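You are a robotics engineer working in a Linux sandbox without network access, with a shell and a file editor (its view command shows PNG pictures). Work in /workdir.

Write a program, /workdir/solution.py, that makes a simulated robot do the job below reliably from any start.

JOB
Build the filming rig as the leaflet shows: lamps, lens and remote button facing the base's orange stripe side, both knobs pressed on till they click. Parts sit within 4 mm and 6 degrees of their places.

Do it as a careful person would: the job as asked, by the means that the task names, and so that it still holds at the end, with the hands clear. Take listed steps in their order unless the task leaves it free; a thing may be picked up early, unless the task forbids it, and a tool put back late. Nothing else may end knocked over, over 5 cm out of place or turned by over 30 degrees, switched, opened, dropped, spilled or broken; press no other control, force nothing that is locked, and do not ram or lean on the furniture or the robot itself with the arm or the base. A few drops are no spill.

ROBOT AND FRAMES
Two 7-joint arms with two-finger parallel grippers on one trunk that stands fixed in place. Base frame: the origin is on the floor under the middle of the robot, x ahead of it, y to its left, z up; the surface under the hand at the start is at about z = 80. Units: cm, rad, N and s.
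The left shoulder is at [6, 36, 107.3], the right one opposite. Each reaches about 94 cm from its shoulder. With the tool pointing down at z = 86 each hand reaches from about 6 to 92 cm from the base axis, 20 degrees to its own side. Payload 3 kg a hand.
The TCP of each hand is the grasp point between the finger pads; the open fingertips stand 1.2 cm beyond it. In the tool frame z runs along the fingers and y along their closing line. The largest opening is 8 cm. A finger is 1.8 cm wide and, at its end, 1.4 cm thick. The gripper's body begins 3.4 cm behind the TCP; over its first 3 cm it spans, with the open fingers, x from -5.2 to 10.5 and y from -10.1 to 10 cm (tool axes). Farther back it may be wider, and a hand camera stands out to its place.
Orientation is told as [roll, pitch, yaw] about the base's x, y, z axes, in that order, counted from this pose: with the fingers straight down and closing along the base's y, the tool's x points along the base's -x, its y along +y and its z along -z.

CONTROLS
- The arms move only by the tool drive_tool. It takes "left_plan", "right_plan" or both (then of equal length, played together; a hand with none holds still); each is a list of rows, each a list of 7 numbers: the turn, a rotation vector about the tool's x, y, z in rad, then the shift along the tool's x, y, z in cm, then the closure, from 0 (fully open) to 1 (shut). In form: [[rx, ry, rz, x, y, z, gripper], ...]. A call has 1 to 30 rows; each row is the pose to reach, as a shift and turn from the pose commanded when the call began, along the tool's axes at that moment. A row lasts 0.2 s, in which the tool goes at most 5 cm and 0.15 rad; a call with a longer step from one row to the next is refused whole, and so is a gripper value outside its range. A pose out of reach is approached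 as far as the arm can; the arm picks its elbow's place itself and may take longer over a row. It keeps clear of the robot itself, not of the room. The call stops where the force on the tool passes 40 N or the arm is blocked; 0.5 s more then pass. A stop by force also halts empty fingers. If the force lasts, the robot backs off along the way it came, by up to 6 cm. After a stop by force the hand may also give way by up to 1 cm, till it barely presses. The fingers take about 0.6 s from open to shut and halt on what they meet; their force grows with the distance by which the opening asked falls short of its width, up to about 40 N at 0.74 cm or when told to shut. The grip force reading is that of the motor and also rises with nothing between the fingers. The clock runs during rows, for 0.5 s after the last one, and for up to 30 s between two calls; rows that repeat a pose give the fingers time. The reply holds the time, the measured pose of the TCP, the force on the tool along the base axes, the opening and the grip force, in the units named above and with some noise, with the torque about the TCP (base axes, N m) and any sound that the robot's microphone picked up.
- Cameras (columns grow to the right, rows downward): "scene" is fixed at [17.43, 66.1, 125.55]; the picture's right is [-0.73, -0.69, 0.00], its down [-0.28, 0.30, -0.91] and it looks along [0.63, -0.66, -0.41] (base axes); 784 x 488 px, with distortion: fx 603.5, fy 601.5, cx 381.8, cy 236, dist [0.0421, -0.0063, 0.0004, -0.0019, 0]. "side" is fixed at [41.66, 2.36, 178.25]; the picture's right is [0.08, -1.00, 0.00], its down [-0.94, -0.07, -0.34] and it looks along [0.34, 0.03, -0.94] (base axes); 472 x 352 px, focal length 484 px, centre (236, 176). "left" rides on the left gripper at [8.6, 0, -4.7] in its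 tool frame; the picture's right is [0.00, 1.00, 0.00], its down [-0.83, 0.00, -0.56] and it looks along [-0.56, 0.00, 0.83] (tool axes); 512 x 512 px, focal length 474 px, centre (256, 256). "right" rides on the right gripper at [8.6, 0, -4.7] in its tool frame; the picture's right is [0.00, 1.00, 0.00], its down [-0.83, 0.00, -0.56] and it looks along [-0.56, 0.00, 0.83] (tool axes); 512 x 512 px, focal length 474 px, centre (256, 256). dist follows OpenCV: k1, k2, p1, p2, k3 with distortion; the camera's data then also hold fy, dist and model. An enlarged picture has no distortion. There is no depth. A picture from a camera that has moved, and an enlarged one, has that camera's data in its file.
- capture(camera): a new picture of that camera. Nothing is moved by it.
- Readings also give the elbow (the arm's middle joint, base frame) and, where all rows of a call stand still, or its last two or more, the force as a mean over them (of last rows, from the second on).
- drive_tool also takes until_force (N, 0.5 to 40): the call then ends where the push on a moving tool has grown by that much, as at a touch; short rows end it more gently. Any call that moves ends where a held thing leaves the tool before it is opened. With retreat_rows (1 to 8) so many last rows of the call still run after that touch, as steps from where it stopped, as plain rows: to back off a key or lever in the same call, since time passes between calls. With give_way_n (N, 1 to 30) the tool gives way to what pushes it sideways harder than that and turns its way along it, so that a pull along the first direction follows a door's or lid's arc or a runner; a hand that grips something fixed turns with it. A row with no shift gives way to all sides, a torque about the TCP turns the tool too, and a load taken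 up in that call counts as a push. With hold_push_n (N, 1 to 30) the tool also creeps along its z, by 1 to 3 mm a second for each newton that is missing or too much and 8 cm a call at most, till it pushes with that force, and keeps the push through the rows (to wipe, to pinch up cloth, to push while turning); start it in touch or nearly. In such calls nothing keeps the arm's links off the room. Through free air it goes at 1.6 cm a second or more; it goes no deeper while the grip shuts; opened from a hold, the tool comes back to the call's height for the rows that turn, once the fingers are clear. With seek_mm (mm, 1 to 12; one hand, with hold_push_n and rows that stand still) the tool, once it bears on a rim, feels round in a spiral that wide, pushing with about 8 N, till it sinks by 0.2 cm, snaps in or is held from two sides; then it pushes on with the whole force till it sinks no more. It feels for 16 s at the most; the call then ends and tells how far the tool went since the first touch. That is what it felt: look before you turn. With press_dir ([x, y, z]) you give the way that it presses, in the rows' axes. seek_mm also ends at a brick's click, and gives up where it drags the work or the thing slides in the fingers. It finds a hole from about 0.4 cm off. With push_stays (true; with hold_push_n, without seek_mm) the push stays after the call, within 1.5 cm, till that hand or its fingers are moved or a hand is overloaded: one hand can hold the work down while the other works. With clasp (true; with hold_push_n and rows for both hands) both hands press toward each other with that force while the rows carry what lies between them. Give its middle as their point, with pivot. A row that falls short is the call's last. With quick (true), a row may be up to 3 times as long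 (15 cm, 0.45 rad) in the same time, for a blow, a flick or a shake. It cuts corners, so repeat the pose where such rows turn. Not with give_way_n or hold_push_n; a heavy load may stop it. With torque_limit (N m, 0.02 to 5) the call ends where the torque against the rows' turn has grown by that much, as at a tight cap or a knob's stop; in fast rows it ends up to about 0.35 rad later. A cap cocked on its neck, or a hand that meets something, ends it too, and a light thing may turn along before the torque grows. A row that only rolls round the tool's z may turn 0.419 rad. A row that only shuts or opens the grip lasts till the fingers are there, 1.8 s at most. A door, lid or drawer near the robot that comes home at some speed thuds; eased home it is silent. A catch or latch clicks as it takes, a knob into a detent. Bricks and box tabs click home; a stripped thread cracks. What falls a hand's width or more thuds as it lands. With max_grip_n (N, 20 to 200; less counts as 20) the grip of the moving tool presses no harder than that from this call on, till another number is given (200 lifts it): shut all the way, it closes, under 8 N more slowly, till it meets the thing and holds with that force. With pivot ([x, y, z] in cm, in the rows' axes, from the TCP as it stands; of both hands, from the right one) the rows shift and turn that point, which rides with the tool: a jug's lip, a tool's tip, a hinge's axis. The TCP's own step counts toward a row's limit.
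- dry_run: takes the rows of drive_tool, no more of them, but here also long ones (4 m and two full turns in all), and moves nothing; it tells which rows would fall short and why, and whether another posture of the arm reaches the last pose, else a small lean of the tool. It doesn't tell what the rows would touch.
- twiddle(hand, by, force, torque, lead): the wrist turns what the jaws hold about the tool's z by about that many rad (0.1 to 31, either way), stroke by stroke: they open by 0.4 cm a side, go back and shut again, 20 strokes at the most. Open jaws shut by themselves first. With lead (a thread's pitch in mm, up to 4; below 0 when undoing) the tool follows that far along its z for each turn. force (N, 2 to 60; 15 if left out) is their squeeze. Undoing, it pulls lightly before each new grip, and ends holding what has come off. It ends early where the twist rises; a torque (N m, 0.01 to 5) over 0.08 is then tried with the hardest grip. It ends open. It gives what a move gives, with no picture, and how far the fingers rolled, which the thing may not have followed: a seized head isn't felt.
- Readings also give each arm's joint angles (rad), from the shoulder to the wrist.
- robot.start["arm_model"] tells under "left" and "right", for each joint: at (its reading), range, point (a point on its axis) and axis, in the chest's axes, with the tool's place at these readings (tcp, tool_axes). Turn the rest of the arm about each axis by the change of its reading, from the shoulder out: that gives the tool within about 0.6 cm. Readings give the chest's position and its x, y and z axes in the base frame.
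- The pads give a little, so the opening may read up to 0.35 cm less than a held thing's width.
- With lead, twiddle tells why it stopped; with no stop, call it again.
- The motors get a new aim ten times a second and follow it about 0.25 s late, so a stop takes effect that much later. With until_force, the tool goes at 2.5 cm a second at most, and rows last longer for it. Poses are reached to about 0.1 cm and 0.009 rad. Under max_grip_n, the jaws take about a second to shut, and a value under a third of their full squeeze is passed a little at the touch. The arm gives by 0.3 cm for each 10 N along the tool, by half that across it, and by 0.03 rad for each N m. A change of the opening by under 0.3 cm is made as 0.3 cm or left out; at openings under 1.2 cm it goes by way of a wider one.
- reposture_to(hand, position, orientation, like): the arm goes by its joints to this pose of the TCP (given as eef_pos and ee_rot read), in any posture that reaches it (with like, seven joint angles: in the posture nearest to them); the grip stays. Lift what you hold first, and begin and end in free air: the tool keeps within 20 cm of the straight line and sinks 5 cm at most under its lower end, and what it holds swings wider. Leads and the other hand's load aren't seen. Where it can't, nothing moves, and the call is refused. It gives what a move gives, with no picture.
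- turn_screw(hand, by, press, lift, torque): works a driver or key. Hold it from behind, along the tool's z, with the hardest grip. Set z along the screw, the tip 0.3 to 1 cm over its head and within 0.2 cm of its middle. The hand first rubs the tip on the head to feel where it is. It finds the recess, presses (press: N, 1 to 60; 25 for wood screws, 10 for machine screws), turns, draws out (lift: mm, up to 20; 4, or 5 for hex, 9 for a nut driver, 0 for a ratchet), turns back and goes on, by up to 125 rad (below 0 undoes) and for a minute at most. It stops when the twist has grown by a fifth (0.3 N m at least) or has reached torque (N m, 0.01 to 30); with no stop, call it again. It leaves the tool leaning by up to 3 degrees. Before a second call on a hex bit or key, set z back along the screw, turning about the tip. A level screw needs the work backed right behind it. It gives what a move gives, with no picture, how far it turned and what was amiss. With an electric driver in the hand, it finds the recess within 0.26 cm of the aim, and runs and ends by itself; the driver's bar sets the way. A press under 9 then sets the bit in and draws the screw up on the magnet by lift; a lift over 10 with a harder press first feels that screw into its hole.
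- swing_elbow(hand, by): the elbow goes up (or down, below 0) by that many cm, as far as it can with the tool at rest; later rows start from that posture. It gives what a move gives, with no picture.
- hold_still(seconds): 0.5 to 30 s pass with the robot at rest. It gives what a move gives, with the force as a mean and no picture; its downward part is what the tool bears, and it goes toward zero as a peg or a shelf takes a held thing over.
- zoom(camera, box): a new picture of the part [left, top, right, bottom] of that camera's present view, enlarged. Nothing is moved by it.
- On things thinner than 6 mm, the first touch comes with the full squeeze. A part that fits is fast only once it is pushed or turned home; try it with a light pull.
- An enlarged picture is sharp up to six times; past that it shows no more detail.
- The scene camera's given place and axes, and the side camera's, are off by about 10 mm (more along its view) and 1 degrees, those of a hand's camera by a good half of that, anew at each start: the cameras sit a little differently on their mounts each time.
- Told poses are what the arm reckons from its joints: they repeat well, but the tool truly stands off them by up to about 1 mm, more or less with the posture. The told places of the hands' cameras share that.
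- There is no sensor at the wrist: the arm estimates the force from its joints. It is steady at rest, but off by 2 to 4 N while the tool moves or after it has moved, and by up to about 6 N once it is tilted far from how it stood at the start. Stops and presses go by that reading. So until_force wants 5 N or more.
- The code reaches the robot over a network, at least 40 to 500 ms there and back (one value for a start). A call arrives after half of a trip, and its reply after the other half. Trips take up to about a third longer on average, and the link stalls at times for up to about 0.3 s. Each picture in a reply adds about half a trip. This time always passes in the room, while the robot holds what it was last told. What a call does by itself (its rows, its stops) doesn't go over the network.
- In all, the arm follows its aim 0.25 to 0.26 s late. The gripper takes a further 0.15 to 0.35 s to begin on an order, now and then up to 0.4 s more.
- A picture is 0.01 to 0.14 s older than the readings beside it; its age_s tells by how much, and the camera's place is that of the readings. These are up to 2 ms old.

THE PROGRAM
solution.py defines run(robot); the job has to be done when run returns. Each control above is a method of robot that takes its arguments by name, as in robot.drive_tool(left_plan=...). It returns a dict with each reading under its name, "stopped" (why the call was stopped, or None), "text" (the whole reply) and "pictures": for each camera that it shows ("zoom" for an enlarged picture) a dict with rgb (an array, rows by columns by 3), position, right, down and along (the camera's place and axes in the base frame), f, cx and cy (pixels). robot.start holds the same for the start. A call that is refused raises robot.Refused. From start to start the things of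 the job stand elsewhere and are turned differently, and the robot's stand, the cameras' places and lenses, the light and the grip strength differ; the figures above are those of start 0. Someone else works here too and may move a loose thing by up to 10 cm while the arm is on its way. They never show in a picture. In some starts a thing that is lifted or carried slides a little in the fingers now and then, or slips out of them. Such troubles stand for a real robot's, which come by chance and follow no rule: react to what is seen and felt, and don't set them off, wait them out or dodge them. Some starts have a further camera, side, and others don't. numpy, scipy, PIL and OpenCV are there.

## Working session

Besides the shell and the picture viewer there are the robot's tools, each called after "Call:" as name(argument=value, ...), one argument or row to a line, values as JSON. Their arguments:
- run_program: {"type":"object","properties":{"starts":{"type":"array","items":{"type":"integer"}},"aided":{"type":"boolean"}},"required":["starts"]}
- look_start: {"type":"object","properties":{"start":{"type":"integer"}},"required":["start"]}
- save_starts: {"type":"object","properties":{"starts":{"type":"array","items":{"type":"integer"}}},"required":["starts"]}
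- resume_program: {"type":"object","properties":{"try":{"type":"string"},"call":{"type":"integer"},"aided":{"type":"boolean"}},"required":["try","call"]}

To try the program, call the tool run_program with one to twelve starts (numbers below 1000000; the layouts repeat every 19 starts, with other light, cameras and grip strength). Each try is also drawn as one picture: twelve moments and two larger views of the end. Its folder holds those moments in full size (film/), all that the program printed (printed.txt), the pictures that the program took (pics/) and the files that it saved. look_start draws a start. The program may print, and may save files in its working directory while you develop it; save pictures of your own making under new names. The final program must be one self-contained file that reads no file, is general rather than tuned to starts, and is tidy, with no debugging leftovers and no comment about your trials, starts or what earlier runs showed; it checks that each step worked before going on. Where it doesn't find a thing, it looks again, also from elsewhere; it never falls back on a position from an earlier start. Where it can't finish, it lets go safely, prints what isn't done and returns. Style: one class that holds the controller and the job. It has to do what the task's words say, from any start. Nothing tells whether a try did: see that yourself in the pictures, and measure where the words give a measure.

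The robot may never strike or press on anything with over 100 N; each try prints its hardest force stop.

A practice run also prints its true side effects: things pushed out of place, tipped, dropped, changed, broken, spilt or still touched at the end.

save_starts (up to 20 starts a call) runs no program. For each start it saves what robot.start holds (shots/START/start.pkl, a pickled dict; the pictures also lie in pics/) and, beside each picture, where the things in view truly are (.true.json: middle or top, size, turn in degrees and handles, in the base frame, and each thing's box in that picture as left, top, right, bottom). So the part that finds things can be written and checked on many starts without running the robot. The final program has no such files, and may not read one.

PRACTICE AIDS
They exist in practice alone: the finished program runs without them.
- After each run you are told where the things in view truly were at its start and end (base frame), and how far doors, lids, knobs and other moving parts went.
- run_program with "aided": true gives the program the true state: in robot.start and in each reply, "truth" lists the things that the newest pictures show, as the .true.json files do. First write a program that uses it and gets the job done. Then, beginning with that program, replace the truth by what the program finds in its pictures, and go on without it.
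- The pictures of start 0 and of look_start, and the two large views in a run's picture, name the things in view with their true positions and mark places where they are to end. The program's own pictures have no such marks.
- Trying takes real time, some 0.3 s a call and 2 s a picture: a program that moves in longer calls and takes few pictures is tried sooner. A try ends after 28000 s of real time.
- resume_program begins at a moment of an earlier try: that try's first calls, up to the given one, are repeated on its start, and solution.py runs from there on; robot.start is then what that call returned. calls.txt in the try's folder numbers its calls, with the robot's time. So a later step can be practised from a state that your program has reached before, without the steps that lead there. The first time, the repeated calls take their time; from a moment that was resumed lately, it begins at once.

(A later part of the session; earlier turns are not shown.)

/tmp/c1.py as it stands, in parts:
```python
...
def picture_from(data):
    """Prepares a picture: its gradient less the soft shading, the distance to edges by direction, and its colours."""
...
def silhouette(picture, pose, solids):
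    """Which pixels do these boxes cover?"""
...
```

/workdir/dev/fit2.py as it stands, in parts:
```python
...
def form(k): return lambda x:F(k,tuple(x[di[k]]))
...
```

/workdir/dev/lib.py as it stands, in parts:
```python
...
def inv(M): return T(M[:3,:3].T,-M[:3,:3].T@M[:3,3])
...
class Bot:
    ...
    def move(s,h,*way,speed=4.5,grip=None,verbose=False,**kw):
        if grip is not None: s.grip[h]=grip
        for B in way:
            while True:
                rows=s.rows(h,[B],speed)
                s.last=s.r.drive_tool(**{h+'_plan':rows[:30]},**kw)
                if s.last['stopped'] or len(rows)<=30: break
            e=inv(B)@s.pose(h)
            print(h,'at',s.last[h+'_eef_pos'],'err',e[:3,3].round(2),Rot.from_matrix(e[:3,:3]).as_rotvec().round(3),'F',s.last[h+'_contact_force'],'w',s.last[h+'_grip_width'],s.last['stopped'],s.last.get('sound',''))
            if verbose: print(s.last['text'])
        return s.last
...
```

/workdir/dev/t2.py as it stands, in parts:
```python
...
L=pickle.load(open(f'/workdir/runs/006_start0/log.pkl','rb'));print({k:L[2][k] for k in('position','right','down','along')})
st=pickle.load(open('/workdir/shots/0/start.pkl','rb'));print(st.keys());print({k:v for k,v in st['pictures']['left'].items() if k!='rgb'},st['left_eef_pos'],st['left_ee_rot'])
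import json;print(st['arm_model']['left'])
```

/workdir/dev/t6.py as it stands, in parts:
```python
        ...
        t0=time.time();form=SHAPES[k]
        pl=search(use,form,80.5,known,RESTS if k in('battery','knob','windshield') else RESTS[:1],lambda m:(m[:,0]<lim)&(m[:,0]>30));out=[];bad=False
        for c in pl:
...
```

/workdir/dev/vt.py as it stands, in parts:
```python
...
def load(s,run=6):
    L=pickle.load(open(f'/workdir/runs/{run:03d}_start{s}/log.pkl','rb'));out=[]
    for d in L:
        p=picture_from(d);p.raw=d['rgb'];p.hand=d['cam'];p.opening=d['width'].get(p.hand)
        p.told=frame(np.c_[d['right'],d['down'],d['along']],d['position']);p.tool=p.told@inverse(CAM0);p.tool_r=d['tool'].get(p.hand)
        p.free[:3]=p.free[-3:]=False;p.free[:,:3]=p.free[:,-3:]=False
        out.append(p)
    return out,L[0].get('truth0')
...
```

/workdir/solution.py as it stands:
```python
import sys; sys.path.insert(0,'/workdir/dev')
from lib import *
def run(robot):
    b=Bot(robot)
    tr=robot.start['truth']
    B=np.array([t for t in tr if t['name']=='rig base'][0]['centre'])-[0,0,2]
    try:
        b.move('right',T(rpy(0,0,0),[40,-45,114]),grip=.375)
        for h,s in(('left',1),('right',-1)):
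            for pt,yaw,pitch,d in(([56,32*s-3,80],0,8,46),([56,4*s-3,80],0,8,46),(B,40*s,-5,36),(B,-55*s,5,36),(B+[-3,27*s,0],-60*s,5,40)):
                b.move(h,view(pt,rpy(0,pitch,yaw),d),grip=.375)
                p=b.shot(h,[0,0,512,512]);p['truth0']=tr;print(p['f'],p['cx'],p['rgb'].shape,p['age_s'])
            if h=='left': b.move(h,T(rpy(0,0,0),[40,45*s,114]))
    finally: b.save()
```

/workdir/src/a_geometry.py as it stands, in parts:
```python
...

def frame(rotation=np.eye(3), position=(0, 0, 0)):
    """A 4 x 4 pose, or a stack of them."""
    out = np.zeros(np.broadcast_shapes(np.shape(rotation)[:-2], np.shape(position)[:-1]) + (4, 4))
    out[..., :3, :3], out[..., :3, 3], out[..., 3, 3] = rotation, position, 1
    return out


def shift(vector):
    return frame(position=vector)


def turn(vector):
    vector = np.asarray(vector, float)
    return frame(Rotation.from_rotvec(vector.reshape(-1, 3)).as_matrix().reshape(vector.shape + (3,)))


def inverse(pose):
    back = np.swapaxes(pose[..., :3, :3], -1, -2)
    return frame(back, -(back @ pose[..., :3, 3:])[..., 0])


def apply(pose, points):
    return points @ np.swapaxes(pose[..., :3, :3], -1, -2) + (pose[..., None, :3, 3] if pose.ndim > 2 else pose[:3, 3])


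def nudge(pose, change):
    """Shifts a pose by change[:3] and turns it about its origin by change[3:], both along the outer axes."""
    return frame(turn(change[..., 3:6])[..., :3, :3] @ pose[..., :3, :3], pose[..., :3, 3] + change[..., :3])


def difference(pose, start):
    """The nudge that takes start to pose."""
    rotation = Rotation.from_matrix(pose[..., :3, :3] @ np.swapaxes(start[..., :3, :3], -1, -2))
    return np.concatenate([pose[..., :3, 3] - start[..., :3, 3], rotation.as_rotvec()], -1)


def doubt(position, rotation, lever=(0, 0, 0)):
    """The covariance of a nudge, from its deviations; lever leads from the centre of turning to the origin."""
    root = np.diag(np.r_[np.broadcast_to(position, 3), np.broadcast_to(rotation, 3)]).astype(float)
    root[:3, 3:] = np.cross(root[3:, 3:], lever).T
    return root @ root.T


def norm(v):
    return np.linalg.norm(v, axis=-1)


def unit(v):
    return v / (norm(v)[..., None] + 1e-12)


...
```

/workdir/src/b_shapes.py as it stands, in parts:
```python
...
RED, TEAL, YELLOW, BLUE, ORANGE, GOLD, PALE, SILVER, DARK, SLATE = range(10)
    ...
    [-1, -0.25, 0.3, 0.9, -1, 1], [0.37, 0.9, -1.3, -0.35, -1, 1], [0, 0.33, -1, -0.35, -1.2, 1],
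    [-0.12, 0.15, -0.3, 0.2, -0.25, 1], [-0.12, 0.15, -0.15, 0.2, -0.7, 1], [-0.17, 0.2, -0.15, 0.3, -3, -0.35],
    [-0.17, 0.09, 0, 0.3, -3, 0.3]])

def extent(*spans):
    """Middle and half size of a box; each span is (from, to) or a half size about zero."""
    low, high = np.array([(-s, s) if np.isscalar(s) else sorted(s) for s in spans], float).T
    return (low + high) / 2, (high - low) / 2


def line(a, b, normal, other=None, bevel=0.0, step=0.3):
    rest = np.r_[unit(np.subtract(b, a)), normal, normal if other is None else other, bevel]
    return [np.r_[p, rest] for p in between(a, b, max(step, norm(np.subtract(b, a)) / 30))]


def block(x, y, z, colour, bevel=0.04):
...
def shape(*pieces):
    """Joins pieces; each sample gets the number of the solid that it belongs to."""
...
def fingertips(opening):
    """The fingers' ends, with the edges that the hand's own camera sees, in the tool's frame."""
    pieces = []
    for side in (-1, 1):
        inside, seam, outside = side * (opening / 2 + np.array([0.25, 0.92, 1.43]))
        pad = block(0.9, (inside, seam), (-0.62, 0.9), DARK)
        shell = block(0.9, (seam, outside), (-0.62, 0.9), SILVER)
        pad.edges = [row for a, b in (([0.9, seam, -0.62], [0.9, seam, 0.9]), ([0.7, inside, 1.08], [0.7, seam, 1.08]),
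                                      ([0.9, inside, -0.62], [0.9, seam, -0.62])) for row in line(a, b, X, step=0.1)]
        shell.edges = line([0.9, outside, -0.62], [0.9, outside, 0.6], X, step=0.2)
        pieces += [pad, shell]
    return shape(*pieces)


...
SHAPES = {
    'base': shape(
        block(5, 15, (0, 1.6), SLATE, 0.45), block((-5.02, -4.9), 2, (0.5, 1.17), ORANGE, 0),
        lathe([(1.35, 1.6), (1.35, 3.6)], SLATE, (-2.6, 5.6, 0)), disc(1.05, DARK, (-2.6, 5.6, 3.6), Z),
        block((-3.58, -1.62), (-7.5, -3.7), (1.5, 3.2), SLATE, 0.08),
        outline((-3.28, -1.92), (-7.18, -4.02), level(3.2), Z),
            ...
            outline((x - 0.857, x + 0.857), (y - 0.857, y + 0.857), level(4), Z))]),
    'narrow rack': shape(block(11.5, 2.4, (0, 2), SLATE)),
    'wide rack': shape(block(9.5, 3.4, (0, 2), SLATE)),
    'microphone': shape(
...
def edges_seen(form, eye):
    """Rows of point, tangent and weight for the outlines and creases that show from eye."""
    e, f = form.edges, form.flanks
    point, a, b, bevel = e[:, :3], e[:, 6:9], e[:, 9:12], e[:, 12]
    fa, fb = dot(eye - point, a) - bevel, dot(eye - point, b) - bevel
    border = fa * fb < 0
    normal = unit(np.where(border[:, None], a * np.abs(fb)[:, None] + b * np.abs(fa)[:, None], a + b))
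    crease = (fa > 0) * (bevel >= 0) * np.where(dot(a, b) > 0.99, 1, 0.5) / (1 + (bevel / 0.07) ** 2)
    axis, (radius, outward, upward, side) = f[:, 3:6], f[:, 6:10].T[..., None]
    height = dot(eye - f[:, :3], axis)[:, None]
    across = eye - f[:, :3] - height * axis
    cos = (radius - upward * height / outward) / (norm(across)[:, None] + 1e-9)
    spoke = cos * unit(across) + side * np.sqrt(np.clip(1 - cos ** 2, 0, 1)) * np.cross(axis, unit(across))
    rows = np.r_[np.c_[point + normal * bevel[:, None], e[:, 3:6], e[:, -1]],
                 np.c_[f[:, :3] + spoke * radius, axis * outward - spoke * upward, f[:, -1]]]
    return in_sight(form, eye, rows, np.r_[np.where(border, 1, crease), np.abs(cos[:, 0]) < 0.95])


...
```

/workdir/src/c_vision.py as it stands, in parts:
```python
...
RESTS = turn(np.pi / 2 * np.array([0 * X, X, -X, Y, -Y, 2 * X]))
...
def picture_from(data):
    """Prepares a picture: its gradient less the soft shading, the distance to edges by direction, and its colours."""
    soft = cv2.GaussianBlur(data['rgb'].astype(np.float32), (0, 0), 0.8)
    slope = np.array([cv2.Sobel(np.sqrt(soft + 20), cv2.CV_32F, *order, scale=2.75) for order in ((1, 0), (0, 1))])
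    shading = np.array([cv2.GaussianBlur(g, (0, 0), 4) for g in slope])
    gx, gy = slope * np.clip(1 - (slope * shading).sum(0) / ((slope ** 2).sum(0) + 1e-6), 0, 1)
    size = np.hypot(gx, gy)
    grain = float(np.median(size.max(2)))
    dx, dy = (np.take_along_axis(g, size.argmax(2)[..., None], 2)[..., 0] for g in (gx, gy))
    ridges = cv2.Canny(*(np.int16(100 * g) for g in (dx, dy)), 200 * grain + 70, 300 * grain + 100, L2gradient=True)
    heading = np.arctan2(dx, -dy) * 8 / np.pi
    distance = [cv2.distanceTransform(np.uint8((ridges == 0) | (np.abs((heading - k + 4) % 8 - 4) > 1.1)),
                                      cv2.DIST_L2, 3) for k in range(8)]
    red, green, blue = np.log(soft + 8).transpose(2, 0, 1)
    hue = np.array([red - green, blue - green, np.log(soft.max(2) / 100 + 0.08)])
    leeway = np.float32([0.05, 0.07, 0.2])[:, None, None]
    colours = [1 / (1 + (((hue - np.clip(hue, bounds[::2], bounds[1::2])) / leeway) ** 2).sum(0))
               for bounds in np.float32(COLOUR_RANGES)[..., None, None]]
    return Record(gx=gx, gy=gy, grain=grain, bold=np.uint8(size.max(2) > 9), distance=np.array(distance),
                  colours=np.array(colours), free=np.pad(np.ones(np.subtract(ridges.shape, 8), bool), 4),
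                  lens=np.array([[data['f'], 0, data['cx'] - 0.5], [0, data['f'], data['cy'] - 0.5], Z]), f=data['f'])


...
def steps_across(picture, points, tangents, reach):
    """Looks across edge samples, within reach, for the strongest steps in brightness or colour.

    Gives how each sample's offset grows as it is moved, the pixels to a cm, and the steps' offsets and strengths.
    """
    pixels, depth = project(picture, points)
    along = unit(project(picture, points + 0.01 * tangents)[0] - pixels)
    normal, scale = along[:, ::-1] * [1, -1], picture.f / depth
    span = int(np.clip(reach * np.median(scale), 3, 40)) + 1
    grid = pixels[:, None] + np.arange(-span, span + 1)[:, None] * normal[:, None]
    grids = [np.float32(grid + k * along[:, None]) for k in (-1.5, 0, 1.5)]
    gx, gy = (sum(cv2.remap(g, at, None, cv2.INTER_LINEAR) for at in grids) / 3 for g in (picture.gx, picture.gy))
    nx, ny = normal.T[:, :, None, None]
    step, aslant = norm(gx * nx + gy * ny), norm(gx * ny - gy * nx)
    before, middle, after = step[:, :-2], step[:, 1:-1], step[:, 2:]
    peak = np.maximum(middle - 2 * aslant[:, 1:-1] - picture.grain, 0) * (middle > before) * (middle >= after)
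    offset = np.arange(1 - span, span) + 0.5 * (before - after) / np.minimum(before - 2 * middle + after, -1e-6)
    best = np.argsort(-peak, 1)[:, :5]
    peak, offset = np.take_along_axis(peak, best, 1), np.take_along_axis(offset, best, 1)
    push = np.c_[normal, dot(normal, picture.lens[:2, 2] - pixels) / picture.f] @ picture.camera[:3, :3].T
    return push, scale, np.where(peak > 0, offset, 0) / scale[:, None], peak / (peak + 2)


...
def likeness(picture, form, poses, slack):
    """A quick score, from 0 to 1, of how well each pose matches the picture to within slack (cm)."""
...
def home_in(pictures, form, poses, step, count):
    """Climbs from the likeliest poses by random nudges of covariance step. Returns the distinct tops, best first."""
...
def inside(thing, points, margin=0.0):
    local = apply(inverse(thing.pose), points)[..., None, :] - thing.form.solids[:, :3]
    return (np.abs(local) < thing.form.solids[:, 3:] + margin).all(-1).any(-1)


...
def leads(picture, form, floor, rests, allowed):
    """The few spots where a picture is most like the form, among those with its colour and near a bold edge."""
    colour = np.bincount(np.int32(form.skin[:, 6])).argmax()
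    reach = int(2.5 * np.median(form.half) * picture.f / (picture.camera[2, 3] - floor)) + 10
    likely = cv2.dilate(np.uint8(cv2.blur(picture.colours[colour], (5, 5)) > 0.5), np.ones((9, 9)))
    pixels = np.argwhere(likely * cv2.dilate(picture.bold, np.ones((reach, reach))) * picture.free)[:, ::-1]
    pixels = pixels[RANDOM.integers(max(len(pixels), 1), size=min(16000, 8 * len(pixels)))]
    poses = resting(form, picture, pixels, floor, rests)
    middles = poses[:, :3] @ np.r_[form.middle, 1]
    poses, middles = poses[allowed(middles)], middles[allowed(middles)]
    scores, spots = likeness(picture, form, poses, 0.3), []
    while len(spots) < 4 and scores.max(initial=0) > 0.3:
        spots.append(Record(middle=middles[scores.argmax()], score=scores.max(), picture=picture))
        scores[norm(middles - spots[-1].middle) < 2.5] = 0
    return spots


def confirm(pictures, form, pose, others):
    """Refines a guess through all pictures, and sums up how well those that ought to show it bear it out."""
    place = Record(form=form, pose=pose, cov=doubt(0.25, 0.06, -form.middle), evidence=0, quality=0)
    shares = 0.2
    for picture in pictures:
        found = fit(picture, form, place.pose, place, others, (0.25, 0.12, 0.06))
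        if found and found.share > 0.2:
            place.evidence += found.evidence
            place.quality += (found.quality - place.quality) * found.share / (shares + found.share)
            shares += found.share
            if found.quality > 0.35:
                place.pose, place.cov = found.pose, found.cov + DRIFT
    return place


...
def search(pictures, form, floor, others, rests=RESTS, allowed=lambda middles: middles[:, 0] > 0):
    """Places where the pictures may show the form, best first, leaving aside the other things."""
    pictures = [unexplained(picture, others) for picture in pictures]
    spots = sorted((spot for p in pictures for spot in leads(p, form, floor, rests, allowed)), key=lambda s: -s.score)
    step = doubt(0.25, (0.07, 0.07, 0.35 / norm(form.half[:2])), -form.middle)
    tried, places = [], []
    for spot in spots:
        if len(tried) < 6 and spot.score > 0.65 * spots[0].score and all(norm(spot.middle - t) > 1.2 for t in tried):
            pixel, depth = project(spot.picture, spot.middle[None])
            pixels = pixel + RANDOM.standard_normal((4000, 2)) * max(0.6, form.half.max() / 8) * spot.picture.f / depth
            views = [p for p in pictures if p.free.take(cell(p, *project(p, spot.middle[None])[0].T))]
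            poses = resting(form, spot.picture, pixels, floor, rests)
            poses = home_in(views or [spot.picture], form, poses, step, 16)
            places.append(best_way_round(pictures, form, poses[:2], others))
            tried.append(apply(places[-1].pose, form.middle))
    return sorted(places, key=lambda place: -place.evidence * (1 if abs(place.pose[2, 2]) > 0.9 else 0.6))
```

View /workdir/v/a.png

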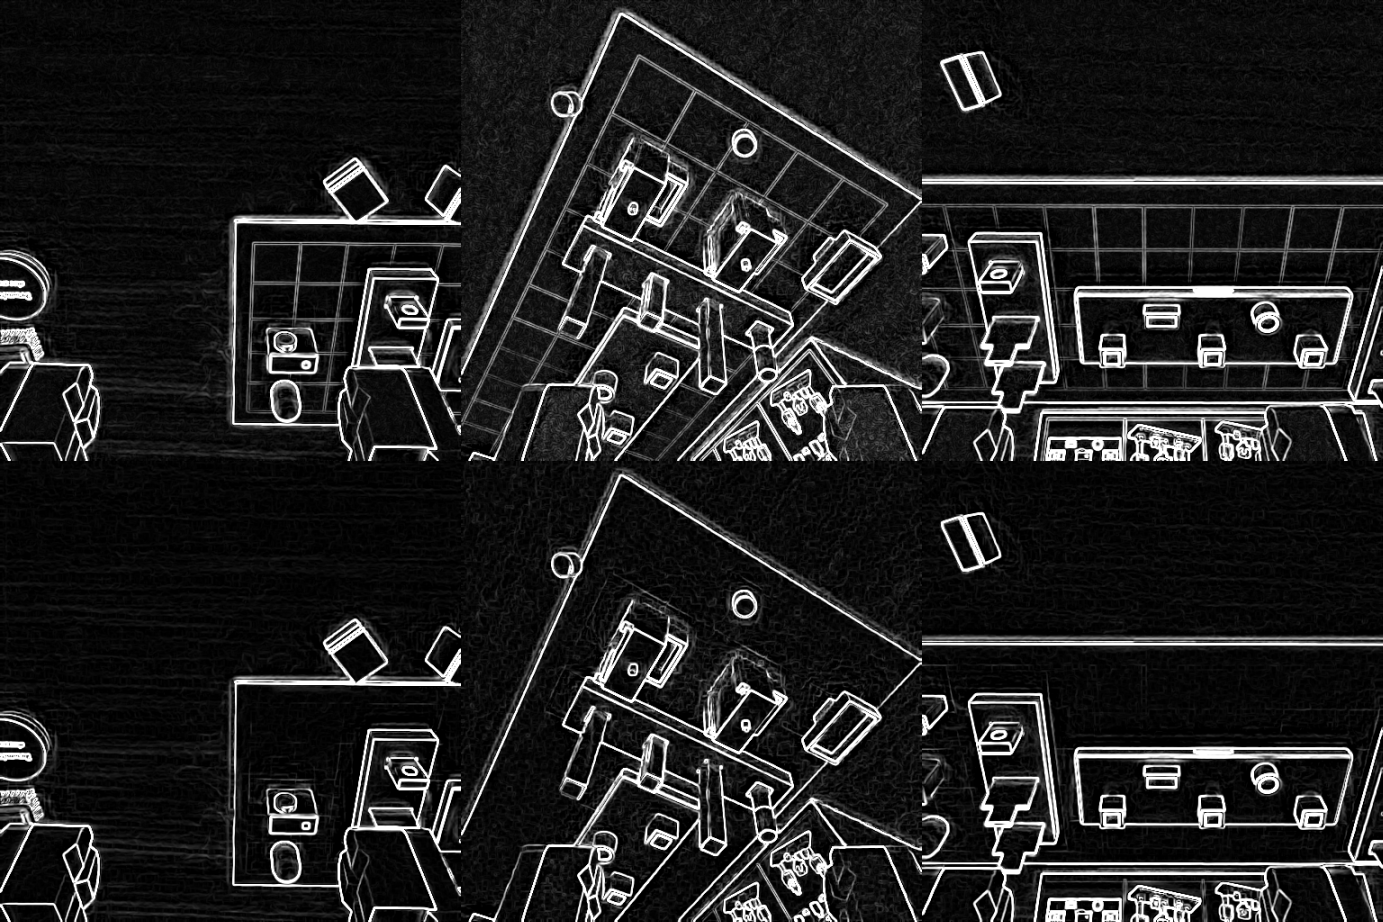

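```bash
cd /workdir; python3 - <<'E'
s=open('src/c_vision.py').read()
s=s.replace("""    slope = np.array([cv2.Sobel(np.sqrt(soft + 20), cv2.CV_32F, *order, scale=2.75) for order in ((1, 0), (0, 1))])
""","""    unruled = np.sqrt(np.minimum(cv2.morphologyEx(soft, cv2.MORPH_CLOSE, np.ones((5, 5))), 1.13 * soft) + 20)
    slope = np.array([cv2.Sobel(unruled, cv2.CV_32F, *order, scale=2.75) for order in ((1, 0), (0, 1))])
""").replace("200 * grain + 70, 300 * grain + 100","300 * grain + 70, 450 * grain + 100").replace("- picture.grain, 0)","- 1.5 * picture.grain, 0)")
a=s.index("    scores, spots = likeness(picture, form, poses, 0.3), []");b=s.index("def confirm")
s=s[:a]+'''    scores, seeds = likeness(picture, form, poses, 0.3), []
    while len(seeds) < 16 and scores.max(initial=0) > 0.2:
        seeds.append(scores.argmax())
        scores *= np.where(norm(middles - middles[seeds[-1]]) < 2, 0.85, 1)
        scores[seeds] = 0
    if not seeds:
        return []
    poses = home_in([picture], form, poses[seeds], stride(form), 16)
    return [Record(middle=apply(pose, form.middle), score=score, picture=picture)
            for pose, score in zip(poses, likeness(picture, form, poses, 0.1))]


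def stride(form):
    return doubt((0.3, 0.3, 0.2), (0.05, 0.05, 0.35 / norm(form.half[:2])), -form.middle)


'''+s[b:]
s=s.replace("    step = doubt(0.25, (0.07, 0.07, 0.35 / norm(form.half[:2])), -form.middle)\n","").replace("form, poses, step, 16)\n            places","form, poses, stride(form), 16)\n            places")
s=s.replace("""            tried.append(apply(places[-1].pose, form.middle))
""","""            tried += [spot.middle, apply(places[-1].pose, form.middle)]
""").replace("if len(tried) < 6 and","if len(places) < 6 and")
open('src/c_vision.py','w').write(s)
s=open('src/b_shapes.py').read()
s=s.replace("/ (1 + (bevel / 0.07) ** 2)","/ (1 + (180 * bevel / norm(eye - point)) ** 2)")
open('src/b_shapes.py','w').write(s)
s=open('dev/t6.py').read()
s=s.replace("""        pl=search(use,form,80.5,known,RESTS if k in('battery','knob','windshield') else RESTS[:1],lambda m:(m[:,0]<lim)&(m[:,0]>30));""","""        racked=k in('long post','short post','remote','microphone','blue filter','orange filter')
        ok=(lambda m:np.any([inside(r,np.c_[m[:,:2],0*m[:,2]+81.5]) for r in known[1:3]],0)) if racked else lambda m:(m[:,0]<lim)&(m[:,0]>30)
        pl=search(use,form,80.5+.4*racked,known,RESTS if k in('battery','knob','windshield') else RESTS[:1],ok);""")
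open('dev/t6.py','w').write(s)
E
cd dev; export OMP_NUM_THREADS=1; python3 t6.py 0 37 44 74 > /tmp/o1 & python3 t6.py 26 88 99 116 > /tmp/o2; wait; cat /tmp/o1 /tmp/o2
```

```text
0 long post 0.70/78 e[ 0.13 -0.01 -0.07] r[   1. -180.    0.] | 0.65/60 e[ 0.23 -0.1   0.09] r[177.  -7.   3.] | next 0.50/40 [69. 25. 86.] 3.2s
0 microphone 0.56/28 e[0.15 0.07 0.09] r[ -1.   0. 141.] | next 0.38/19 [66. 27. 84.] 3.3s
0 time 41
37 time 56
44 orange filter 0.37/19 e[ 0.24 -0.14  0.03] r[ -8.   1. 180.] 1.1s
44 lamp 0.45/217 e[-0.01 -0.09  0.14] r[ 0. -0.  0.] | 0.37/118 e[-0.03 -0.08  0.12] r[-0. -1. -0.] | next 0.25/-28 [68.  5. 84.] 10.0s
44 remote 0.68/58 e[-0.06 -0.09  0.17] r[1. 0. 1.] | next 0.43/30 [70.  4. 83.] 4.7s
44 time 65
74 long post 0.67/88 e[ 0.02 -0.01  0.08] r[-180.   -2.   -0.] | 0.69/44 e[ 0.37 -0.66 -0.39] r[-2.  0. 90.] | next 0.32/12 [ 66. -30.  86.] 3.9s
74 short post 0.65/33 e[ 0.04 -0.24  0.49] r[120. 122.  -6.] 1.7s
74 time 45
26 time 39
88 time 57
99 time 64
116 narrow rack 0.68/132 e[-0.01  0.06 -0.09] r[  0.   0. 180.] | next 0.47/74 [ 77. -17.  81.] 5.0s
116 knob 0.80/53 e[ 0.03  0.08 -0.01] r[  1.  -1. 176.] | 0.69/42 e[-7.65  3.57 -0.2 ] r[  20.  -10. -131.] 1.5s
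116 long post 0.65/79 e[ 0.04  0.02 -0.01] r[-180.   -2.    0.] | 0.67/62 e[ 0.14 -0.07  0.09] r[177.   2.   3.] | next 0.48/38 [75. 27. 86.] 5.1s
116 time 54
```

```bash
cd /workdir/dev; cat > t4.py <<'E'
import pickle,numpy as np,cv2,glob
np.set_printoptions(precision=2,suppress=True,linewidth=170)
S=pickle.load(open('stats.pkl','rb'))
for k in(('lamp',6),('camera',6),('base',9),('orange filter',4),('blue filter',3),('long post',7),('cradle',8)):
    v=np.array(S[k]);l=np.log(v[:,:3]+8);f=np.c_[l[:,0]-l[:,1],l[:,2]-l[:,1],np.log(v[:,:3].max(1)/100+.08)]
    print(k,*[np.median(f[v[:,-1]==s],0) for s in np.unique(v[:,-1])])
for c in('left','right'):
  o=[]
  for s in range(19):
    im=pickle.load(open(f'../shots/{s}/start.pkl','rb'))['pictures'][c]['rgb'];l=np.log(im[::4,::4].reshape(-1,3)+8.)
    o.append(np.median(np.c_[l[:,0]-l[:,1],l[:,2]-l[:,1],l[:,0]-4.6],0))
  print(np.array(o).T)
E
python3 t4.py
```

```text
('lamp', 6) [ 0.09 -0.13  0.34] [ 0.03 -0.05  0.4 ] [ 0.13 -0.14  0.51] [ 0.07 -0.04  0.4 ] [ 0.09 -0.09  0.49] [ 0.04 -0.08  0.28] [ 0.13 -0.08  0.58] [ 0.12 -0.13  0.54]
('camera', 6) [ 0.01 -0.02  0.13] [-0.01  0.03  0.14] [-0.   -0.01  0.2 ] [0.09 0.01 0.21] [-0.    0.02  0.26] [-0.    0.01  0.13] [-0.02  0.05  0.24] [ 0.04 -0.02  0.27]
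('base', 9) [-0.05  0.14 -0.86] [-0.08  0.18 -0.74] [-0.01  0.12 -0.78] [ 0.    0.16 -0.77] [-0.05  0.15 -0.73] [-0.07  0.15 -0.77] [-0.03  0.15 -0.73] [-0.01  0.14 -0.75]
('orange filter', 4) [ 0.48 -0.78  0.01] [ 0.49 -0.87 -0.06] [ 0.5  -0.81 -0.07] [ 0.58 -0.82 -0.  ] [ 0.48 -0.78  0.18] [ 0.49 -0.84  0.08] [ 0.47 -0.73  0.05] [ 0.51 -0.8   0.01]
('blue filter', 3) [-0.47  0.47  0.08] [-0.62  0.54  0.21] [-0.58  0.5   0.11] [-0.49  0.51  0.08] [-0.49  0.5   0.27] [-0.6   0.53  0.2 ] [-0.5   0.51  0.25] [-0.44  0.48  0.19]
('long post', 7) [ 0.03  0.01 -0.1 ] [0.   0.03 0.1 ] [ 0.09 -0.03  0.1 ] [0.03 0.04 0.12] [0.03 0.02 0.04] [0.   0.01 0.05] [0.08 0.01 0.15] [ 0.07 -0.01  0.12]
('cradle', 8) [ 0.03  0.01 -0.64] [-0.02  0.09 -0.37] [ 0.1  -0.02 -0.39] [ 0.    0.11 -0.36] [ 0.05  0.03 -0.37] [-0.03  0.05 -0.56] [ 0.09  0.06 -0.42] [ 0.04  0.07 -0.49]
[[ 0.16  0.04  0.14  0.08  0.07  0.07  0.12  0.    0.11  0.07  0.07  0.1   0.18  0.09  0.09  0.04  0.22  0.18  0.03]
 [-0.14 -0.01 -0.1  -0.04 -0.06 -0.08 -0.06  0.   -0.1  -0.07 -0.06 -0.07 -0.14 -0.07 -0.06 -0.07 -0.16 -0.12 -0.01]
 [ 0.46  0.58  0.51  0.51  0.53  0.49  0.42  0.49  0.59  0.54  0.43  0.6   0.46  0.53  0.5   0.55  0.61  0.52  0.42]]
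[[ 0.06  0.03  0.09  0.01 -0.03  0.04  0.02  0.09  0.03  0.05  0.02  0.11  0.04  0.1   0.    0.05  0.04  0.01  0.05]
 [-0.05  0.   -0.05  0.01  0.02 -0.04 -0.01 -0.05 -0.02 -0.05 -0.01 -0.06 -0.02 -0.06  0.01 -0.03 -0.02  0.01 -0.04]
 [ 0.49  0.64  0.56  0.38  0.32  0.49  0.46  0.33  0.37  0.47  0.58  0.67  0.43  0.64  0.44  0.59  0.52  0.5   0.4 ]]
```

```bash
cd /workdir; python3 - <<'E'
s=open('src/b_shapes.py').read()
s=s.replace("""    [-0.12, 0.15, -0.3, 0.2, -0.25, 1], [-0.12, 0.15, -0.15, 0.2, -0.7, 1], [-0.17, 0.2, -0.15, 0.3, -3, -0.35],
    [-0.17, 0.09, 0, 0.3, -3, 0.3]])""","""    [-0.12, 0.19, -0.3, 0.2, -0.25, 1], [-0.12, 0.17, -0.15, 0.2, -0.7, 1], [-0.17, 0.2, -0.15, 0.3, -3, -0.25],
    [-0.17, 0.11, 0, 0.3, -3, 0.35]])""")
s=s.replace("line(a, b, X, step=0.1)","line(a, b, X, -X, step=0.1)").replace("X, step=0.2)","X, -X, step=0.2)")
s=s.replace("""    'narrow rack':""","""    'mat': shape(block(13.75, 39.45, (-0.5, 0), PALE)),
    'narrow rack':""")
open('src/b_shapes.py','w').write(s)
E
cat > src/d_plan.py <<'E'
# ---------------------------------------------------------------- the parts' handling and the leaflet's steps

def handling(turns, *grips, racked=False, either_end=False, squeeze=None):
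    """turns: in how many yaws the part is the same. A grip is (closing axis, width, offsets across, heights)."""
    return Record(turns=turns, grips=grips, racked=racked, either_end=either_end, squeeze=squeeze)


ROUND = 12
FILTER = handling(2, (X, 0.3, (0, 0.8, -0.8), (7.9, 7.5)), (Y, 2.4, (0, 0.3, -0.3), (7.2, 7.5)), racked=True)
PARTS = {
    'battery': handling(2, (Y, 3.8, (0.35, -0.35, 0.7, -0.7), (4.3, 4.6)), (X, 1.6, (0,), (4.2,))),
    'knob': handling(ROUND, (Y, 1.8, (0, 0.65, -0.65), (1.45, 1.7))),
    'windshield': handling(ROUND, (Y, 3.4, (0,), (2.3,)), squeeze=0.4),
    'blue filter': FILTER,
    'orange filter': FILTER,
    'lamp': handling(1, (Y, 5.6, (0,), (5,)), (X, 2.6, (0,), (5,))),
    'cradle': handling(2, (Y, 6.2, (0,), (3, 3.4)), (X, 3.6, (0,), (3, 3.4))),
    'camera': handling(1, (Y, 5.38, (0,), (3.4,))),
    'long post': handling(4, (Y, 1.58, (0,), (9.3,)), racked=True, either_end=True),
    'short post': handling(4, (Y, 1.58, (0,), (5.9,)), racked=True, either_end=True),
    'remote': handling(1, (Y, 3, (0,), (4.2,)), racked=True),
    'microphone': handling(ROUND, (Y, 1.8, (0,), (5.9,)), racked=True),
}


def step(name, kind, parent, seat, depth, push=10):
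    """seat: the part's origin in its parent's frame; depth: how far it slides in; push: the force that seats it."""
    return Record(name=name, kind=kind, parent=parent, seat=shift(seat), depth=depth, push=push)


STEPS = [
    step('microphone', 'microphone', 'base', (-2.6, 5.6, 1.6), 2),
    step('remote', 'remote', 'base', (-2.6, -5.6, 1.6), 1.6),
    step('windshield', 'windshield', 'microphone', (0, 0, 4.3), 3),
    step('short post', 'short post', 'base', (1.8, 0, 1.6), 2.4),
    step('right post', 'long post', 'base', (1.8, -11, 1.6), 2.4),
    step('left post', 'long post', 'base', (1.8, 11, 1.6), 2.4),
    step('cradle', 'cradle', 'short post', (0, 0, 5.1), 1.9),
    step('camera', 'camera', 'cradle', (0, 0, 2.2), 1.3),
    step('right lamp', 'lamp', 'right post', (0, 0, 9), 2),
    step('left lamp', 'lamp', 'left post', (0, 0, 9), 2),
    step('left battery', 'battery', 'left lamp', (2.165, 0, 0.4), 2.4),
    step('right battery', 'battery', 'right lamp', (2.165, 0, 0.4), 2.4),
    step('blue filter', 'blue filter', 'right lamp', (-1.515, 0, 0.45), 5.35),
    step('orange filter', 'orange filter', 'left lamp', (-1.515, 0, 0.45), 5.35),
    step('right knob', 'knob', 'right lamp', (0.1, 0, 6.2), 0.8, 25),
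    step('left knob', 'knob', 'left lamp', (0.1, 0, 6.2), 0.8, 25),
]


# ---------------------------------------------------------------- reach and clearance

DOWN = frame(np.diag([-1, 1, -1]))
LEANS = np.radians([0, 7, -7, 15, -15, 24, -24, 34, -34, 45, -45, 56, -56])


def boxes(*spans):
    return np.array([np.concatenate(extent(*span)) for span in spans])


def hand_solids(narrow, wide):
    """The hand as boxes in the tool's frame, with the room that its fingers sweep between two openings."""
    fingers = [(x, (side * (narrow / 2 + inner), side * (wide / 2 + outer)), z) for side in (-1, 1)
               for x, inner, outer, z in ((0.9, 0, 1.45, (-0.65, 0.9)), (0.7, 0, 1.45, (0.9, 1.15)),
                                          (1.05, 0.6, 2.6, (-3.4, -0.65)))]
    return boxes(*fingers, (2.3, 10.2, (-5, -3.4)), (3.2, 10.2, (-10, -5)), ((-5.2, 0), 1.8, (-8.4, -4.4)),
                 ((7.3, 11), 1.7, (-8.2, -4.2)), ((3, 9), 1, (-10, -6)), (5.5, 5.5, (-15, -10)), (7, 7, (-27, -15)))


def clearance(poses, solids, things):
    """For each pose of these boxes, their least gap to the things, up to 3; not above 0 where they collide."""
    gaps = np.full(len(poses), 3.0)
    for thing in things:
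        theirs, relative = thing.form.solids, inverse(thing.pose) @ poses
        offsets = apply(relative, solids[:, :3])[:, :, None] - theirs[:, :3]
        spans = (solids[:, 3:] @ np.abs(relative[:, :3, :3]).transpose(0, 2, 1))[:, :, None] + theirs[:, 3:]
        which, mine, other = np.nonzero((np.abs(offsets) - spans).max(3) < 3)
        own = relative[:, :3, :3].transpose(0, 2, 1)
        axes = np.concatenate([own, 0 * own + np.eye(3), *(unit(np.cross(own, axis)) for axis in (X, Y, Z))], 1)
        apart = (np.abs(axes[which] @ offsets[which, mine, other, :, None])
                 - np.abs(axes @ relative[:, :3, :3])[which] @ solids[mine, 3:, None]
                 - np.abs(axes)[which] @ theirs[other, 3:, None])
        np.minimum.at(gaps, which, apart.max((1, 2), initial=-9))
    return gaps


def spare_reach(hand, tools):
    """How much farther the arm could stretch at these poses of the tool."""
    approach = tools[..., :3, 2]
    wrist = tools[..., :3, 3] - 20.7 * approach - hand.shoulder
    return 71.9 - np.hypot(dot(wrist, approach), norm(np.cross(wrist, approach)) - 8.8)


def within_reach(hand, tools, spare=0.8):
    """The poses, drawn toward the shoulder as far as is needed."""
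    for _ in range(3):
        inward = unit((hand.shoulder - tools[..., :3, 3]) * [1, 1, 0])
        tools = shift(inward * np.maximum(spare - spare_reach(hand, tools), 0)[..., None]) @ tools
    return tools


def bearing(hand, tools):
    """The tool's lean from straight down (a rotation vector), its yaw, and how far that is from mid wrist range."""
    approach, outward = tools[..., :3, 2], tools[..., :3, 3] - 20.7 * tools[..., :3, 2] - hand.shoulder
    lean = unit(np.cross(-Z, approach)) * np.arccos(np.clip(-approach[..., 2:], -1, 1))
    upright = turn(-lean) @ tools
    middle = np.arctan2(outward[..., 1], outward[..., 0]) - hand.side * np.pi / 4
    wound = (np.arctan2(-upright[..., 1, 0], -upright[..., 0, 0]) - middle + np.pi) % (2 * np.pi) - np.pi
    return lean, middle + wound, wound


def path(hand, stops, pace=4.6, spin=0.125):
    """Poses from the first stop through the others, pace and spin apart at most, keeping the wrist in its range."""
    lean, yaw, _ = bearing(hand, np.array(stops))
    knots = np.c_[np.array(stops)[:, :3, 3], lean, yaw]
    legs = np.diff(knots, axis=0)
    turns = np.hypot(norm(legs[:, 3:6]), legs[:, 6]) + norm(legs[:, 3:6]) * np.minimum(np.abs(legs[:, 6]), 0.3)
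    counts = np.ceil(np.maximum(norm(legs[:, :3]) / pace, turns / spin) + 1e-6).astype(int)
    rows = np.concatenate([np.linspace(a, b, n + 1)[1:] for a, b, n in zip(knots, knots[1:], counts)])
    return shift(rows[:, :3]) @ turn(rows[:, 3:6]) @ turn(np.outer(rows[:, 6], Z)) @ DOWN


def symmetries(kind):
    yaws = turn(np.outer(np.arange(PARTS[kind].turns) * 2 * np.pi / PARTS[kind].turns, Z))
    middle = SHAPES[kind].middle
    over = shift(middle) @ turn(np.pi * X) @ shift(-middle)
    return np.r_[yaws, over @ yaws] if PARTS[kind].either_end else yaws


def nearest_alike(kind, pose, wanted):
    """The same part in the same place, its frame turned as near to wanted as its symmetry allows."""
    if PARTS[kind].turns == ROUND:
        across = inverse(pose) @ wanted
        return pose @ turn(Z * np.arctan2(across[1, 0] - across[0, 1], across[0, 0] + across[1, 1]))
    alike = pose @ symmetries(kind)
    return alike[norm(difference(alike, wanted)[:, 3:]).argmin()]


def grasps(kind):
    """The ways to hold a part: for each grip its width, and the tool's poses in the part's frame with their costs."""
    part, ways = Record(form=SHAPES[kind], pose=np.eye(4)), []
    for rank, (axis, width, offsets, heights) in enumerate(PARTS[kind].grips):
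        choices = list(itertools.product(offsets, heights, LEANS, (axis, -axis)))
        poses = np.array([shift(offset * np.cross(axis, Z) + height * Z) @ turn(lean * axis)
                          @ frame(np.c_[np.cross(Z, closing), closing, -Z]) for offset, height, lean, closing in choices])
        costs = np.array([0.4 * rank + 0.6 * abs(offset) + 0.6 * abs(height - heights[0])
                          for offset, height, _, _ in choices])
        clear = clearance(poses, hand_solids(width + 0.4, width + 1), [part]) > 0.1
        ways.append(Record(width=width, poses=poses[clear], costs=costs[clear]))
    return ways


def efforts(hands, places, way, obstacles, rise, lean_cost):
    """The cost, by hand, place and grasp, of holding a part there and of lifting it by rise; infinite if it can't."""
    tools = (places[:, None] @ way.poses).reshape(-1, 4, 4)
    costs = np.zeros((len(hands), len(tools)))
    for cost, hand in zip(costs, hands):
        spare = np.minimum(spare_reach(hand, tools), spare_reach(hand, shift(rise * Z) @ tools))
        lean, _, wound = bearing(hand, tools)
        cost += (lean_cost * dot(lean, lean) + 0.7 * np.exp(np.minimum(1 - spare, 5)) + (wound / 2.3) ** 8
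                 + 0.1 * np.abs(wound - hand.side * np.pi / 4))
        cost[(spare < 0.4) | (norm(lean) > 1.1) | (np.abs(wound) > 2.7)] = np.inf
    able = np.isfinite(costs).any(0)
    tools, gaps = tools[able], np.zeros(len(able))
    sweep = np.r_[tools, tools @ shift(-2 * Z), tools @ shift(-4.5 * Z), shift(rise * Z) @ tools]
    gaps[able] = clearance(sweep, hand_solids(way.width, way.width + 1.2), obstacles).reshape(4, -1).min(0)
    costs += np.where(gaps > 0.12, 0.2 / np.maximum(gaps, 0.1), np.inf)
    return costs.reshape(len(hands), len(places), -1)


E
cat > src/e_job.py <<'E'
# ---------------------------------------------------------------- the robot and the job

class RigBuilder:
    def __init__(self, robot):
        self.robot, self.reading = robot, robot.start
        self.hands = [self.new_hand('left', 1), self.new_hand('right', -1)]
        self.things, self.rig, self.racks, self.room = [], {}, [], []
        self.floor, self.mat, self.working = 80.5, None, None

    # ------------------------------------------------------------ arms

    def new_hand(self, name, side):
        hand = Record(name=name, side=side, opening=8, load=None, grip=None)
        hand.aim = self.tool(hand)
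        hand.mount = hand.eye = inverse(hand.aim) @ self.camera_pose(self.robot.start['pictures'][name])
        chest = frame(np.transpose(self.reading['chest axes']), self.reading['chest position'])
        hand.shoulder = apply(chest, np.array(self.reading['arm_model'][name]['point'][0]))
        hand.home = shift([40, side * 45, 114]) @ DOWN
        return hand

    @staticmethod
    def camera_pose(data):
        axes = Rotation.from_matrix(np.c_[data['right'], data['down'], data['along']])
        return frame(axes.as_matrix(), data['position'])

    def tool(self, hand):
        rotation = Rotation.from_euler('xyz', self.reading[f'{hand.name}_ee_rot']).as_matrix()
        return frame(rotation, self.reading[f'{hand.name}_eef_pos']) @ DOWN

    def width(self, hand):
        return self.reading[f'{hand.name}_grip_width']

    def rows(self, hand, poses):
        steps = inverse(hand.aim) @ poses
        closure = np.full(len(steps), 1 - np.clip(hand.opening / 8, 0, 1))
        return {f'{hand.name}_plan': np.c_[difference(steps, np.eye(4))[:, [3, 4, 5, 0, 1, 2]], closure].tolist()}

    def drive(self, hand, poses, **options):
        """Sends the tool through the poses, one a row. False if it was stopped on the way."""
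        while len(poses):
            turned = norm(difference(poses[:30], hand.aim)[:, 3:])
            count = np.argmax(np.r_[turned, 9] > 2.2)
            self.reading = self.robot.drive_tool(**self.rows(hand, poses[:count]), **options)
            hand.aim, poses = poses[count - 1], poses[count:]
            if self.reading['stopped'] or norm(difference(self.tool(hand), hand.aim)[:3]) > 1.5:
                hand.aim = self.tool(hand)
                self.mind_load(hand)
                return False
        self.mind_load(hand)
        return True

    def mind_load(self, hand):
        if hand.load:
            hand.load.pose = self.tool(hand) @ hand.grip
            if self.width(hand) < 0.6 * hand.span - 0.05:
                part, hand.load = hand.load, None
                part.lost = True
                raise RuntimeError(f'the {part.kind} slipped out of the fingers')

    def glide(self, hand, *stops, pace=4.6, settle=0):
        poses = path(hand, [hand.aim, *stops], pace)
        if not self.drive(hand, np.r_[poses, [poses[-1]] * settle] if settle else poses):
            raise RuntimeError(f'the {hand.name} hand was stopped: {self.reading["stopped"]}')

    def feel(self, hand, goal, force, pace=0.3):
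        """Moves straight to goal until the tool meets that force. False if it did."""
        return self.drive(hand, path(hand, [hand.aim, goal], pace), until_force=force)

    def jaws(self, hand, opening):
        hand.opening = opening
        self.drive(hand, hand.aim[None])

    def obstacles(self, *but):
        return [thing for thing in self.things + self.room if not thing.lost and all(thing is not b for b in but)]

    def gaps(self, hand, tools):
        obstacles = self.obstacles(hand.load)
        openings = sorted([self.width(hand), self.width(hand) if hand.load else hand.opening])
        gaps = clearance(tools, hand_solids(*openings), obstacles)
        return np.minimum(gaps, clearance(tools @ hand.grip, hand.load.form.solids, obstacles)) if hand.load else gaps

    def travel(self, hand, goal, settle=1):
        """Takes the hand to goal by the lowest way that is clear, once the other hand is out of the way."""
        if self.working not in (None, hand):
            self.travel(self.working, self.working.home, 0)
        self.working = hand
        goal, best = within_reach(hand, goal), None
        wanted = min(2, *(self.gaps(hand, np.array([hand.aim, goal])) - 0.15))
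        for lift in (None, 0, 2, 4, 7, 10, 14, 18):
            stops = [goal]
            if lift is not None:
                height = max(hand.aim[2, 3], goal[2, 3]) + lift
                stops = [within_reach(hand, shift((height - end[2, 3]) * Z) @ end) for end in (hand.aim, goal)] + stops
            gaps = self.gaps(hand, path(hand, [hand.aim, *stops], 1.2, 0.08))
            away = norm(path(hand, [hand.aim, *stops], 1.2, 0.08)[:, None, :3, 3] - [hand.aim[:3, 3], goal[:3, 3]]).min(1)
            margin = (gaps - np.minimum(wanted + 0.15 * away, 2)).min()
            if best is None or margin > best[0]:
                best = margin, stops
            if margin > 0:
                break
        self.glide(hand, *best[1], settle=settle)

    def can_follow(self, hand, stops):
        poses = path(hand, [hand.aim, *stops], 60, 0.8)
        return 'every row is in reach' in self.robot.dry_run(**self.rows(hand, poses))['text']

    # ------------------------------------------------------------ looking

    def snap(self, hand):
        data = self.robot.zoom(camera=hand.name, box=[0, 0, 512, 512])['pictures']['zoom']
        picture = picture_from(data)
        picture.hand, picture.opening = hand, self.width(hand)
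        picture.tool = self.camera_pose(data) @ inverse(hand.mount)
        picture.camera = picture.tool @ hand.eye
        hand.aim = nudge(hand.aim, 0.5 * difference(picture.tool, hand.aim))
        return picture

    def mask_fingers(self, picture):
        picture.camera = picture.tool @ picture.hand.eye
        picture.free &= ~silhouette(picture, picture.tool, hand_solids(picture.opening - 0.1, picture.opening + 0.1)[:6])
        return picture

    def look(self, hand):
        return self.mask_fingers(self.snap(hand))

    def view(self, hand, point, yaw, pitch, distance, opening=8):
        """A picture of point from this far, with the tool turned by yaw and pitch (degrees)."""
        tool = turn(np.radians(yaw) * Z) @ turn(np.radians(pitch) * Y) @ DOWN
        camera = tool @ hand.eye
        if not hand.load:
            hand.opening = opening
        self.travel(hand, shift(point - distance * camera[:3, 2] - camera[:3, 3]) @ tool, settle=2)
        return self.snap(hand)

    def add(self, kind, place):
        self.things.append(Record(kind=kind, form=place.form, pose=place.pose, cov=place.cov, lost=False, step=None))
        return self.things[-1]

    def survey(self):
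        """Finds the base, calibrates both hand cameras on it, and finds all else."""
        pictures, base = [], None
        self.working = self.hands[1]
        for hand in self.hands:
            side = hand.side
            pictures += [self.view(hand, np.array([54, side * y - 3, self.floor]), 0, 8, 48) for y in (33, 6)]
            base = base or self.find_base(hand, pictures)
            for point, yaw, pitch, distance, opening in (((0, 0, 0), 40, -5, 36, 4.5), ((0, 0, 0), -55, 5, 36, 4.5),
                                                         ((-1, 25, 3), -65, 0, 40, 8), ((-1, 27, 3), 35, 0, 40, 8)):
                point = apply(base.pose, np.multiply(point, [1, side, 1]))
                pictures.append(self.view(hand, point, side * yaw, pitch, distance, opening))
        self.calibrate(base, pictures)
        pictures = [self.mask_fingers(picture) for picture in pictures]
        self.find_furniture(base, pictures)
        for kind in PARTS:
            for _ in range(sum(step.kind == kind for step in STEPS)):
                part = self.add(kind, Record(form=SHAPES[kind], pose=base.pose, cov=None))
                part.lost = True
            self.pick_out(kind, [p for p in pictures if p.opening > 6], kind in ('battery', 'knob'))

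    def find_base(self, hand, pictures):
        for y in (-10, 15, -30, 35, None):
            places = search(pictures, SHAPES['base'], self.floor, [], RESTS[:1])
            if places and places[0].quality > 0.42:
                self.rig['base'] = self.add('base', places[0])
                return self.rig['base']
            if y is not None:
                pictures = [self.view(hand, np.array([72, y, self.floor]), 0, 0, 50)]
        raise RuntimeError('the base is not to be seen')

    def calibrate(self, base, pictures):
        """Fits the cameras' mounts and the base's pose to how the base and the fingers appear in the pictures."""
        level = shift([*base.pose[:2, 3], self.floor]) @ turn(Z * np.arctan2(base.pose[1, 0], base.pose[0, 0]))
        spread = np.array([1, 1, 1, 0.01, 0.01, 0.01] * 2 + [9, 9, 0.5, 0.002, 0.002, 1])
        change = np.zeros(18)

        def strain(change):
            eyes = {hand.name: nudge(hand.mount, part) for hand, part in zip(self.hands, np.split(change, 3))}
            misses = [whiten @ difference(picture.tool @ eyes[picture.hand.name] @ relative,
                                          nudge(level, change[12:]) if is_base else picture.tool)
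                      for picture, is_base, relative, whiten in sightings]
            return np.concatenate([change / spread, *misses])

        for base_doubt, finger_doubt in ((0.9, None), (0.25, 0.35), (0.15, 0.1)):
            sightings = []
            for picture in pictures:
                picture.camera = picture.tool @ picture.hand.eye
                beliefs = [(base.form, base.pose, doubt(base_doubt, 0.015), doubt(0.05, 0.0015))]
                if finger_doubt and picture.opening < 6:
                    beliefs.append((fingertips(picture.opening), picture.tool, doubt(finger_doubt, 0.01), doubt(0.01, 0.01)))
                for form, pose, cov, noise in beliefs:
                    found = observe(picture, form, Record(pose=pose, cov=cov))
                    if found and found.quality > 0.5 and found.share > 0.4:
                        sightings.append((picture, form is base.form, inverse(picture.camera) @ found.pose,
                                          np.linalg.inv(np.linalg.cholesky(found.cov + noise))))
            change = least_squares(strain, change, x_scale=spread, loss='soft_l1', f_scale=2).x
            for hand, part in zip(self.hands, np.split(change, 3)):
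                hand.eye = nudge(hand.mount, part)
            base.pose, base.cov = nudge(level, change[12:]), doubt(0.04, 0.002)
        if any(sum(entry[0].hand is hand for entry in sightings) < 3 for hand in self.hands):
            raise RuntimeError('the hand cameras could not be calibrated')
        self.floor = base.pose[2, 3]

    def find_furniture(self, base, pictures):
        """The mat under the base, the table under that, the leaflet's room behind it, and the racks."""
        self.mat = Record(form=SHAPES['mat'], pose=base.pose, cov=doubt((1.5, 1.5, 0.01), (0.001, 0.001, 0.02)), lost=False)
        for picture in pictures:
            found = fit(picture, self.mat.form, self.mat.pose, self.mat, [base], (1.5, 0.8, 0.4, 0.2))
            if found:
                self.mat.pose, self.mat.cov = found.pose, found.cov + doubt((0.3, 0.3, 0.001), 0.0005)
        solids = boxes((80, 120, (-9, -0.5)), ((16.8, 60), 120, (0, 90)))
        self.room = [self.mat, Record(form=Record(solids=solids), pose=self.mat.pose, lost=False)]
        for kind in ('narrow rack', 'wide rack'):
            places = search([p for p in pictures if p.opening > 6], SHAPES[kind], self.floor, self.things, RESTS[:1], self.in_front)
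            self.racks += [self.add(kind, place) for place in places if place.quality > 0.4 and self.is_vacant(place)][:1]

    def in_front(self, points):
        return (apply(inverse(self.mat.pose), points)[..., 0] < 16) & (points[..., 0] > 28)

    def in_rack(self, points):
        lowered = points * [1, 1, 0] + (self.floor + 1) * Z
        return np.any([inside(rack, lowered) for rack in self.racks] + [points[..., 0] < 0], 0)

    def visible_things(self, *but):
        return [thing for thing in self.things if not thing.lost and all(thing is not b for b in but)]

    def is_vacant(self, place):
        middle = apply(place.pose, place.form.middle)
        return not any(inside(thing, middle, 0.4) for thing in self.visible_things() if thing.form is place.form or thing not in self.racks)

    def pick_out(self, kind, pictures, any_way_up):
        """Gives the lost parts of a kind the best places that the pictures bear out."""
        tries = [(self.floor + 0.4, RESTS[:1], self.in_rack)] * PARTS[kind].racked
        for floor, rests, allowed in tries + [(self.floor, RESTS if any_way_up else RESTS[:1], self.in_front)]:
            missing = [thing for thing in self.things if thing.kind == kind and thing.lost]
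            for place in search(pictures, SHAPES[kind], floor, self.visible_things(), rests, allowed) if missing else []:
                if missing and place.quality > 0.38 and self.is_vacant(place):
                    part = missing.pop(0)
                    part.pose, part.cov, part.lost, part.step = place.pose, place.cov, False, None
                    self.settle(part)

    def settle(self, part):
        """Where a loose part lies about flat on the mat or the table, takes it to lie exactly so."""
        if PARTS[part.kind].turns == ROUND and norm(part.pose[:2, 2]) > 0.1:
            part.pose = part.pose @ turn(Z * np.arctan2(part.pose[2, 1], part.pose[2, 0]))
        upward, middle = np.abs(part.pose[2, :3]).argmax(), apply(part.pose, part.form.middle)
        on_mat = inside(self.mat, middle * [1, 1, 0] + (self.floor - 0.25) * Z)
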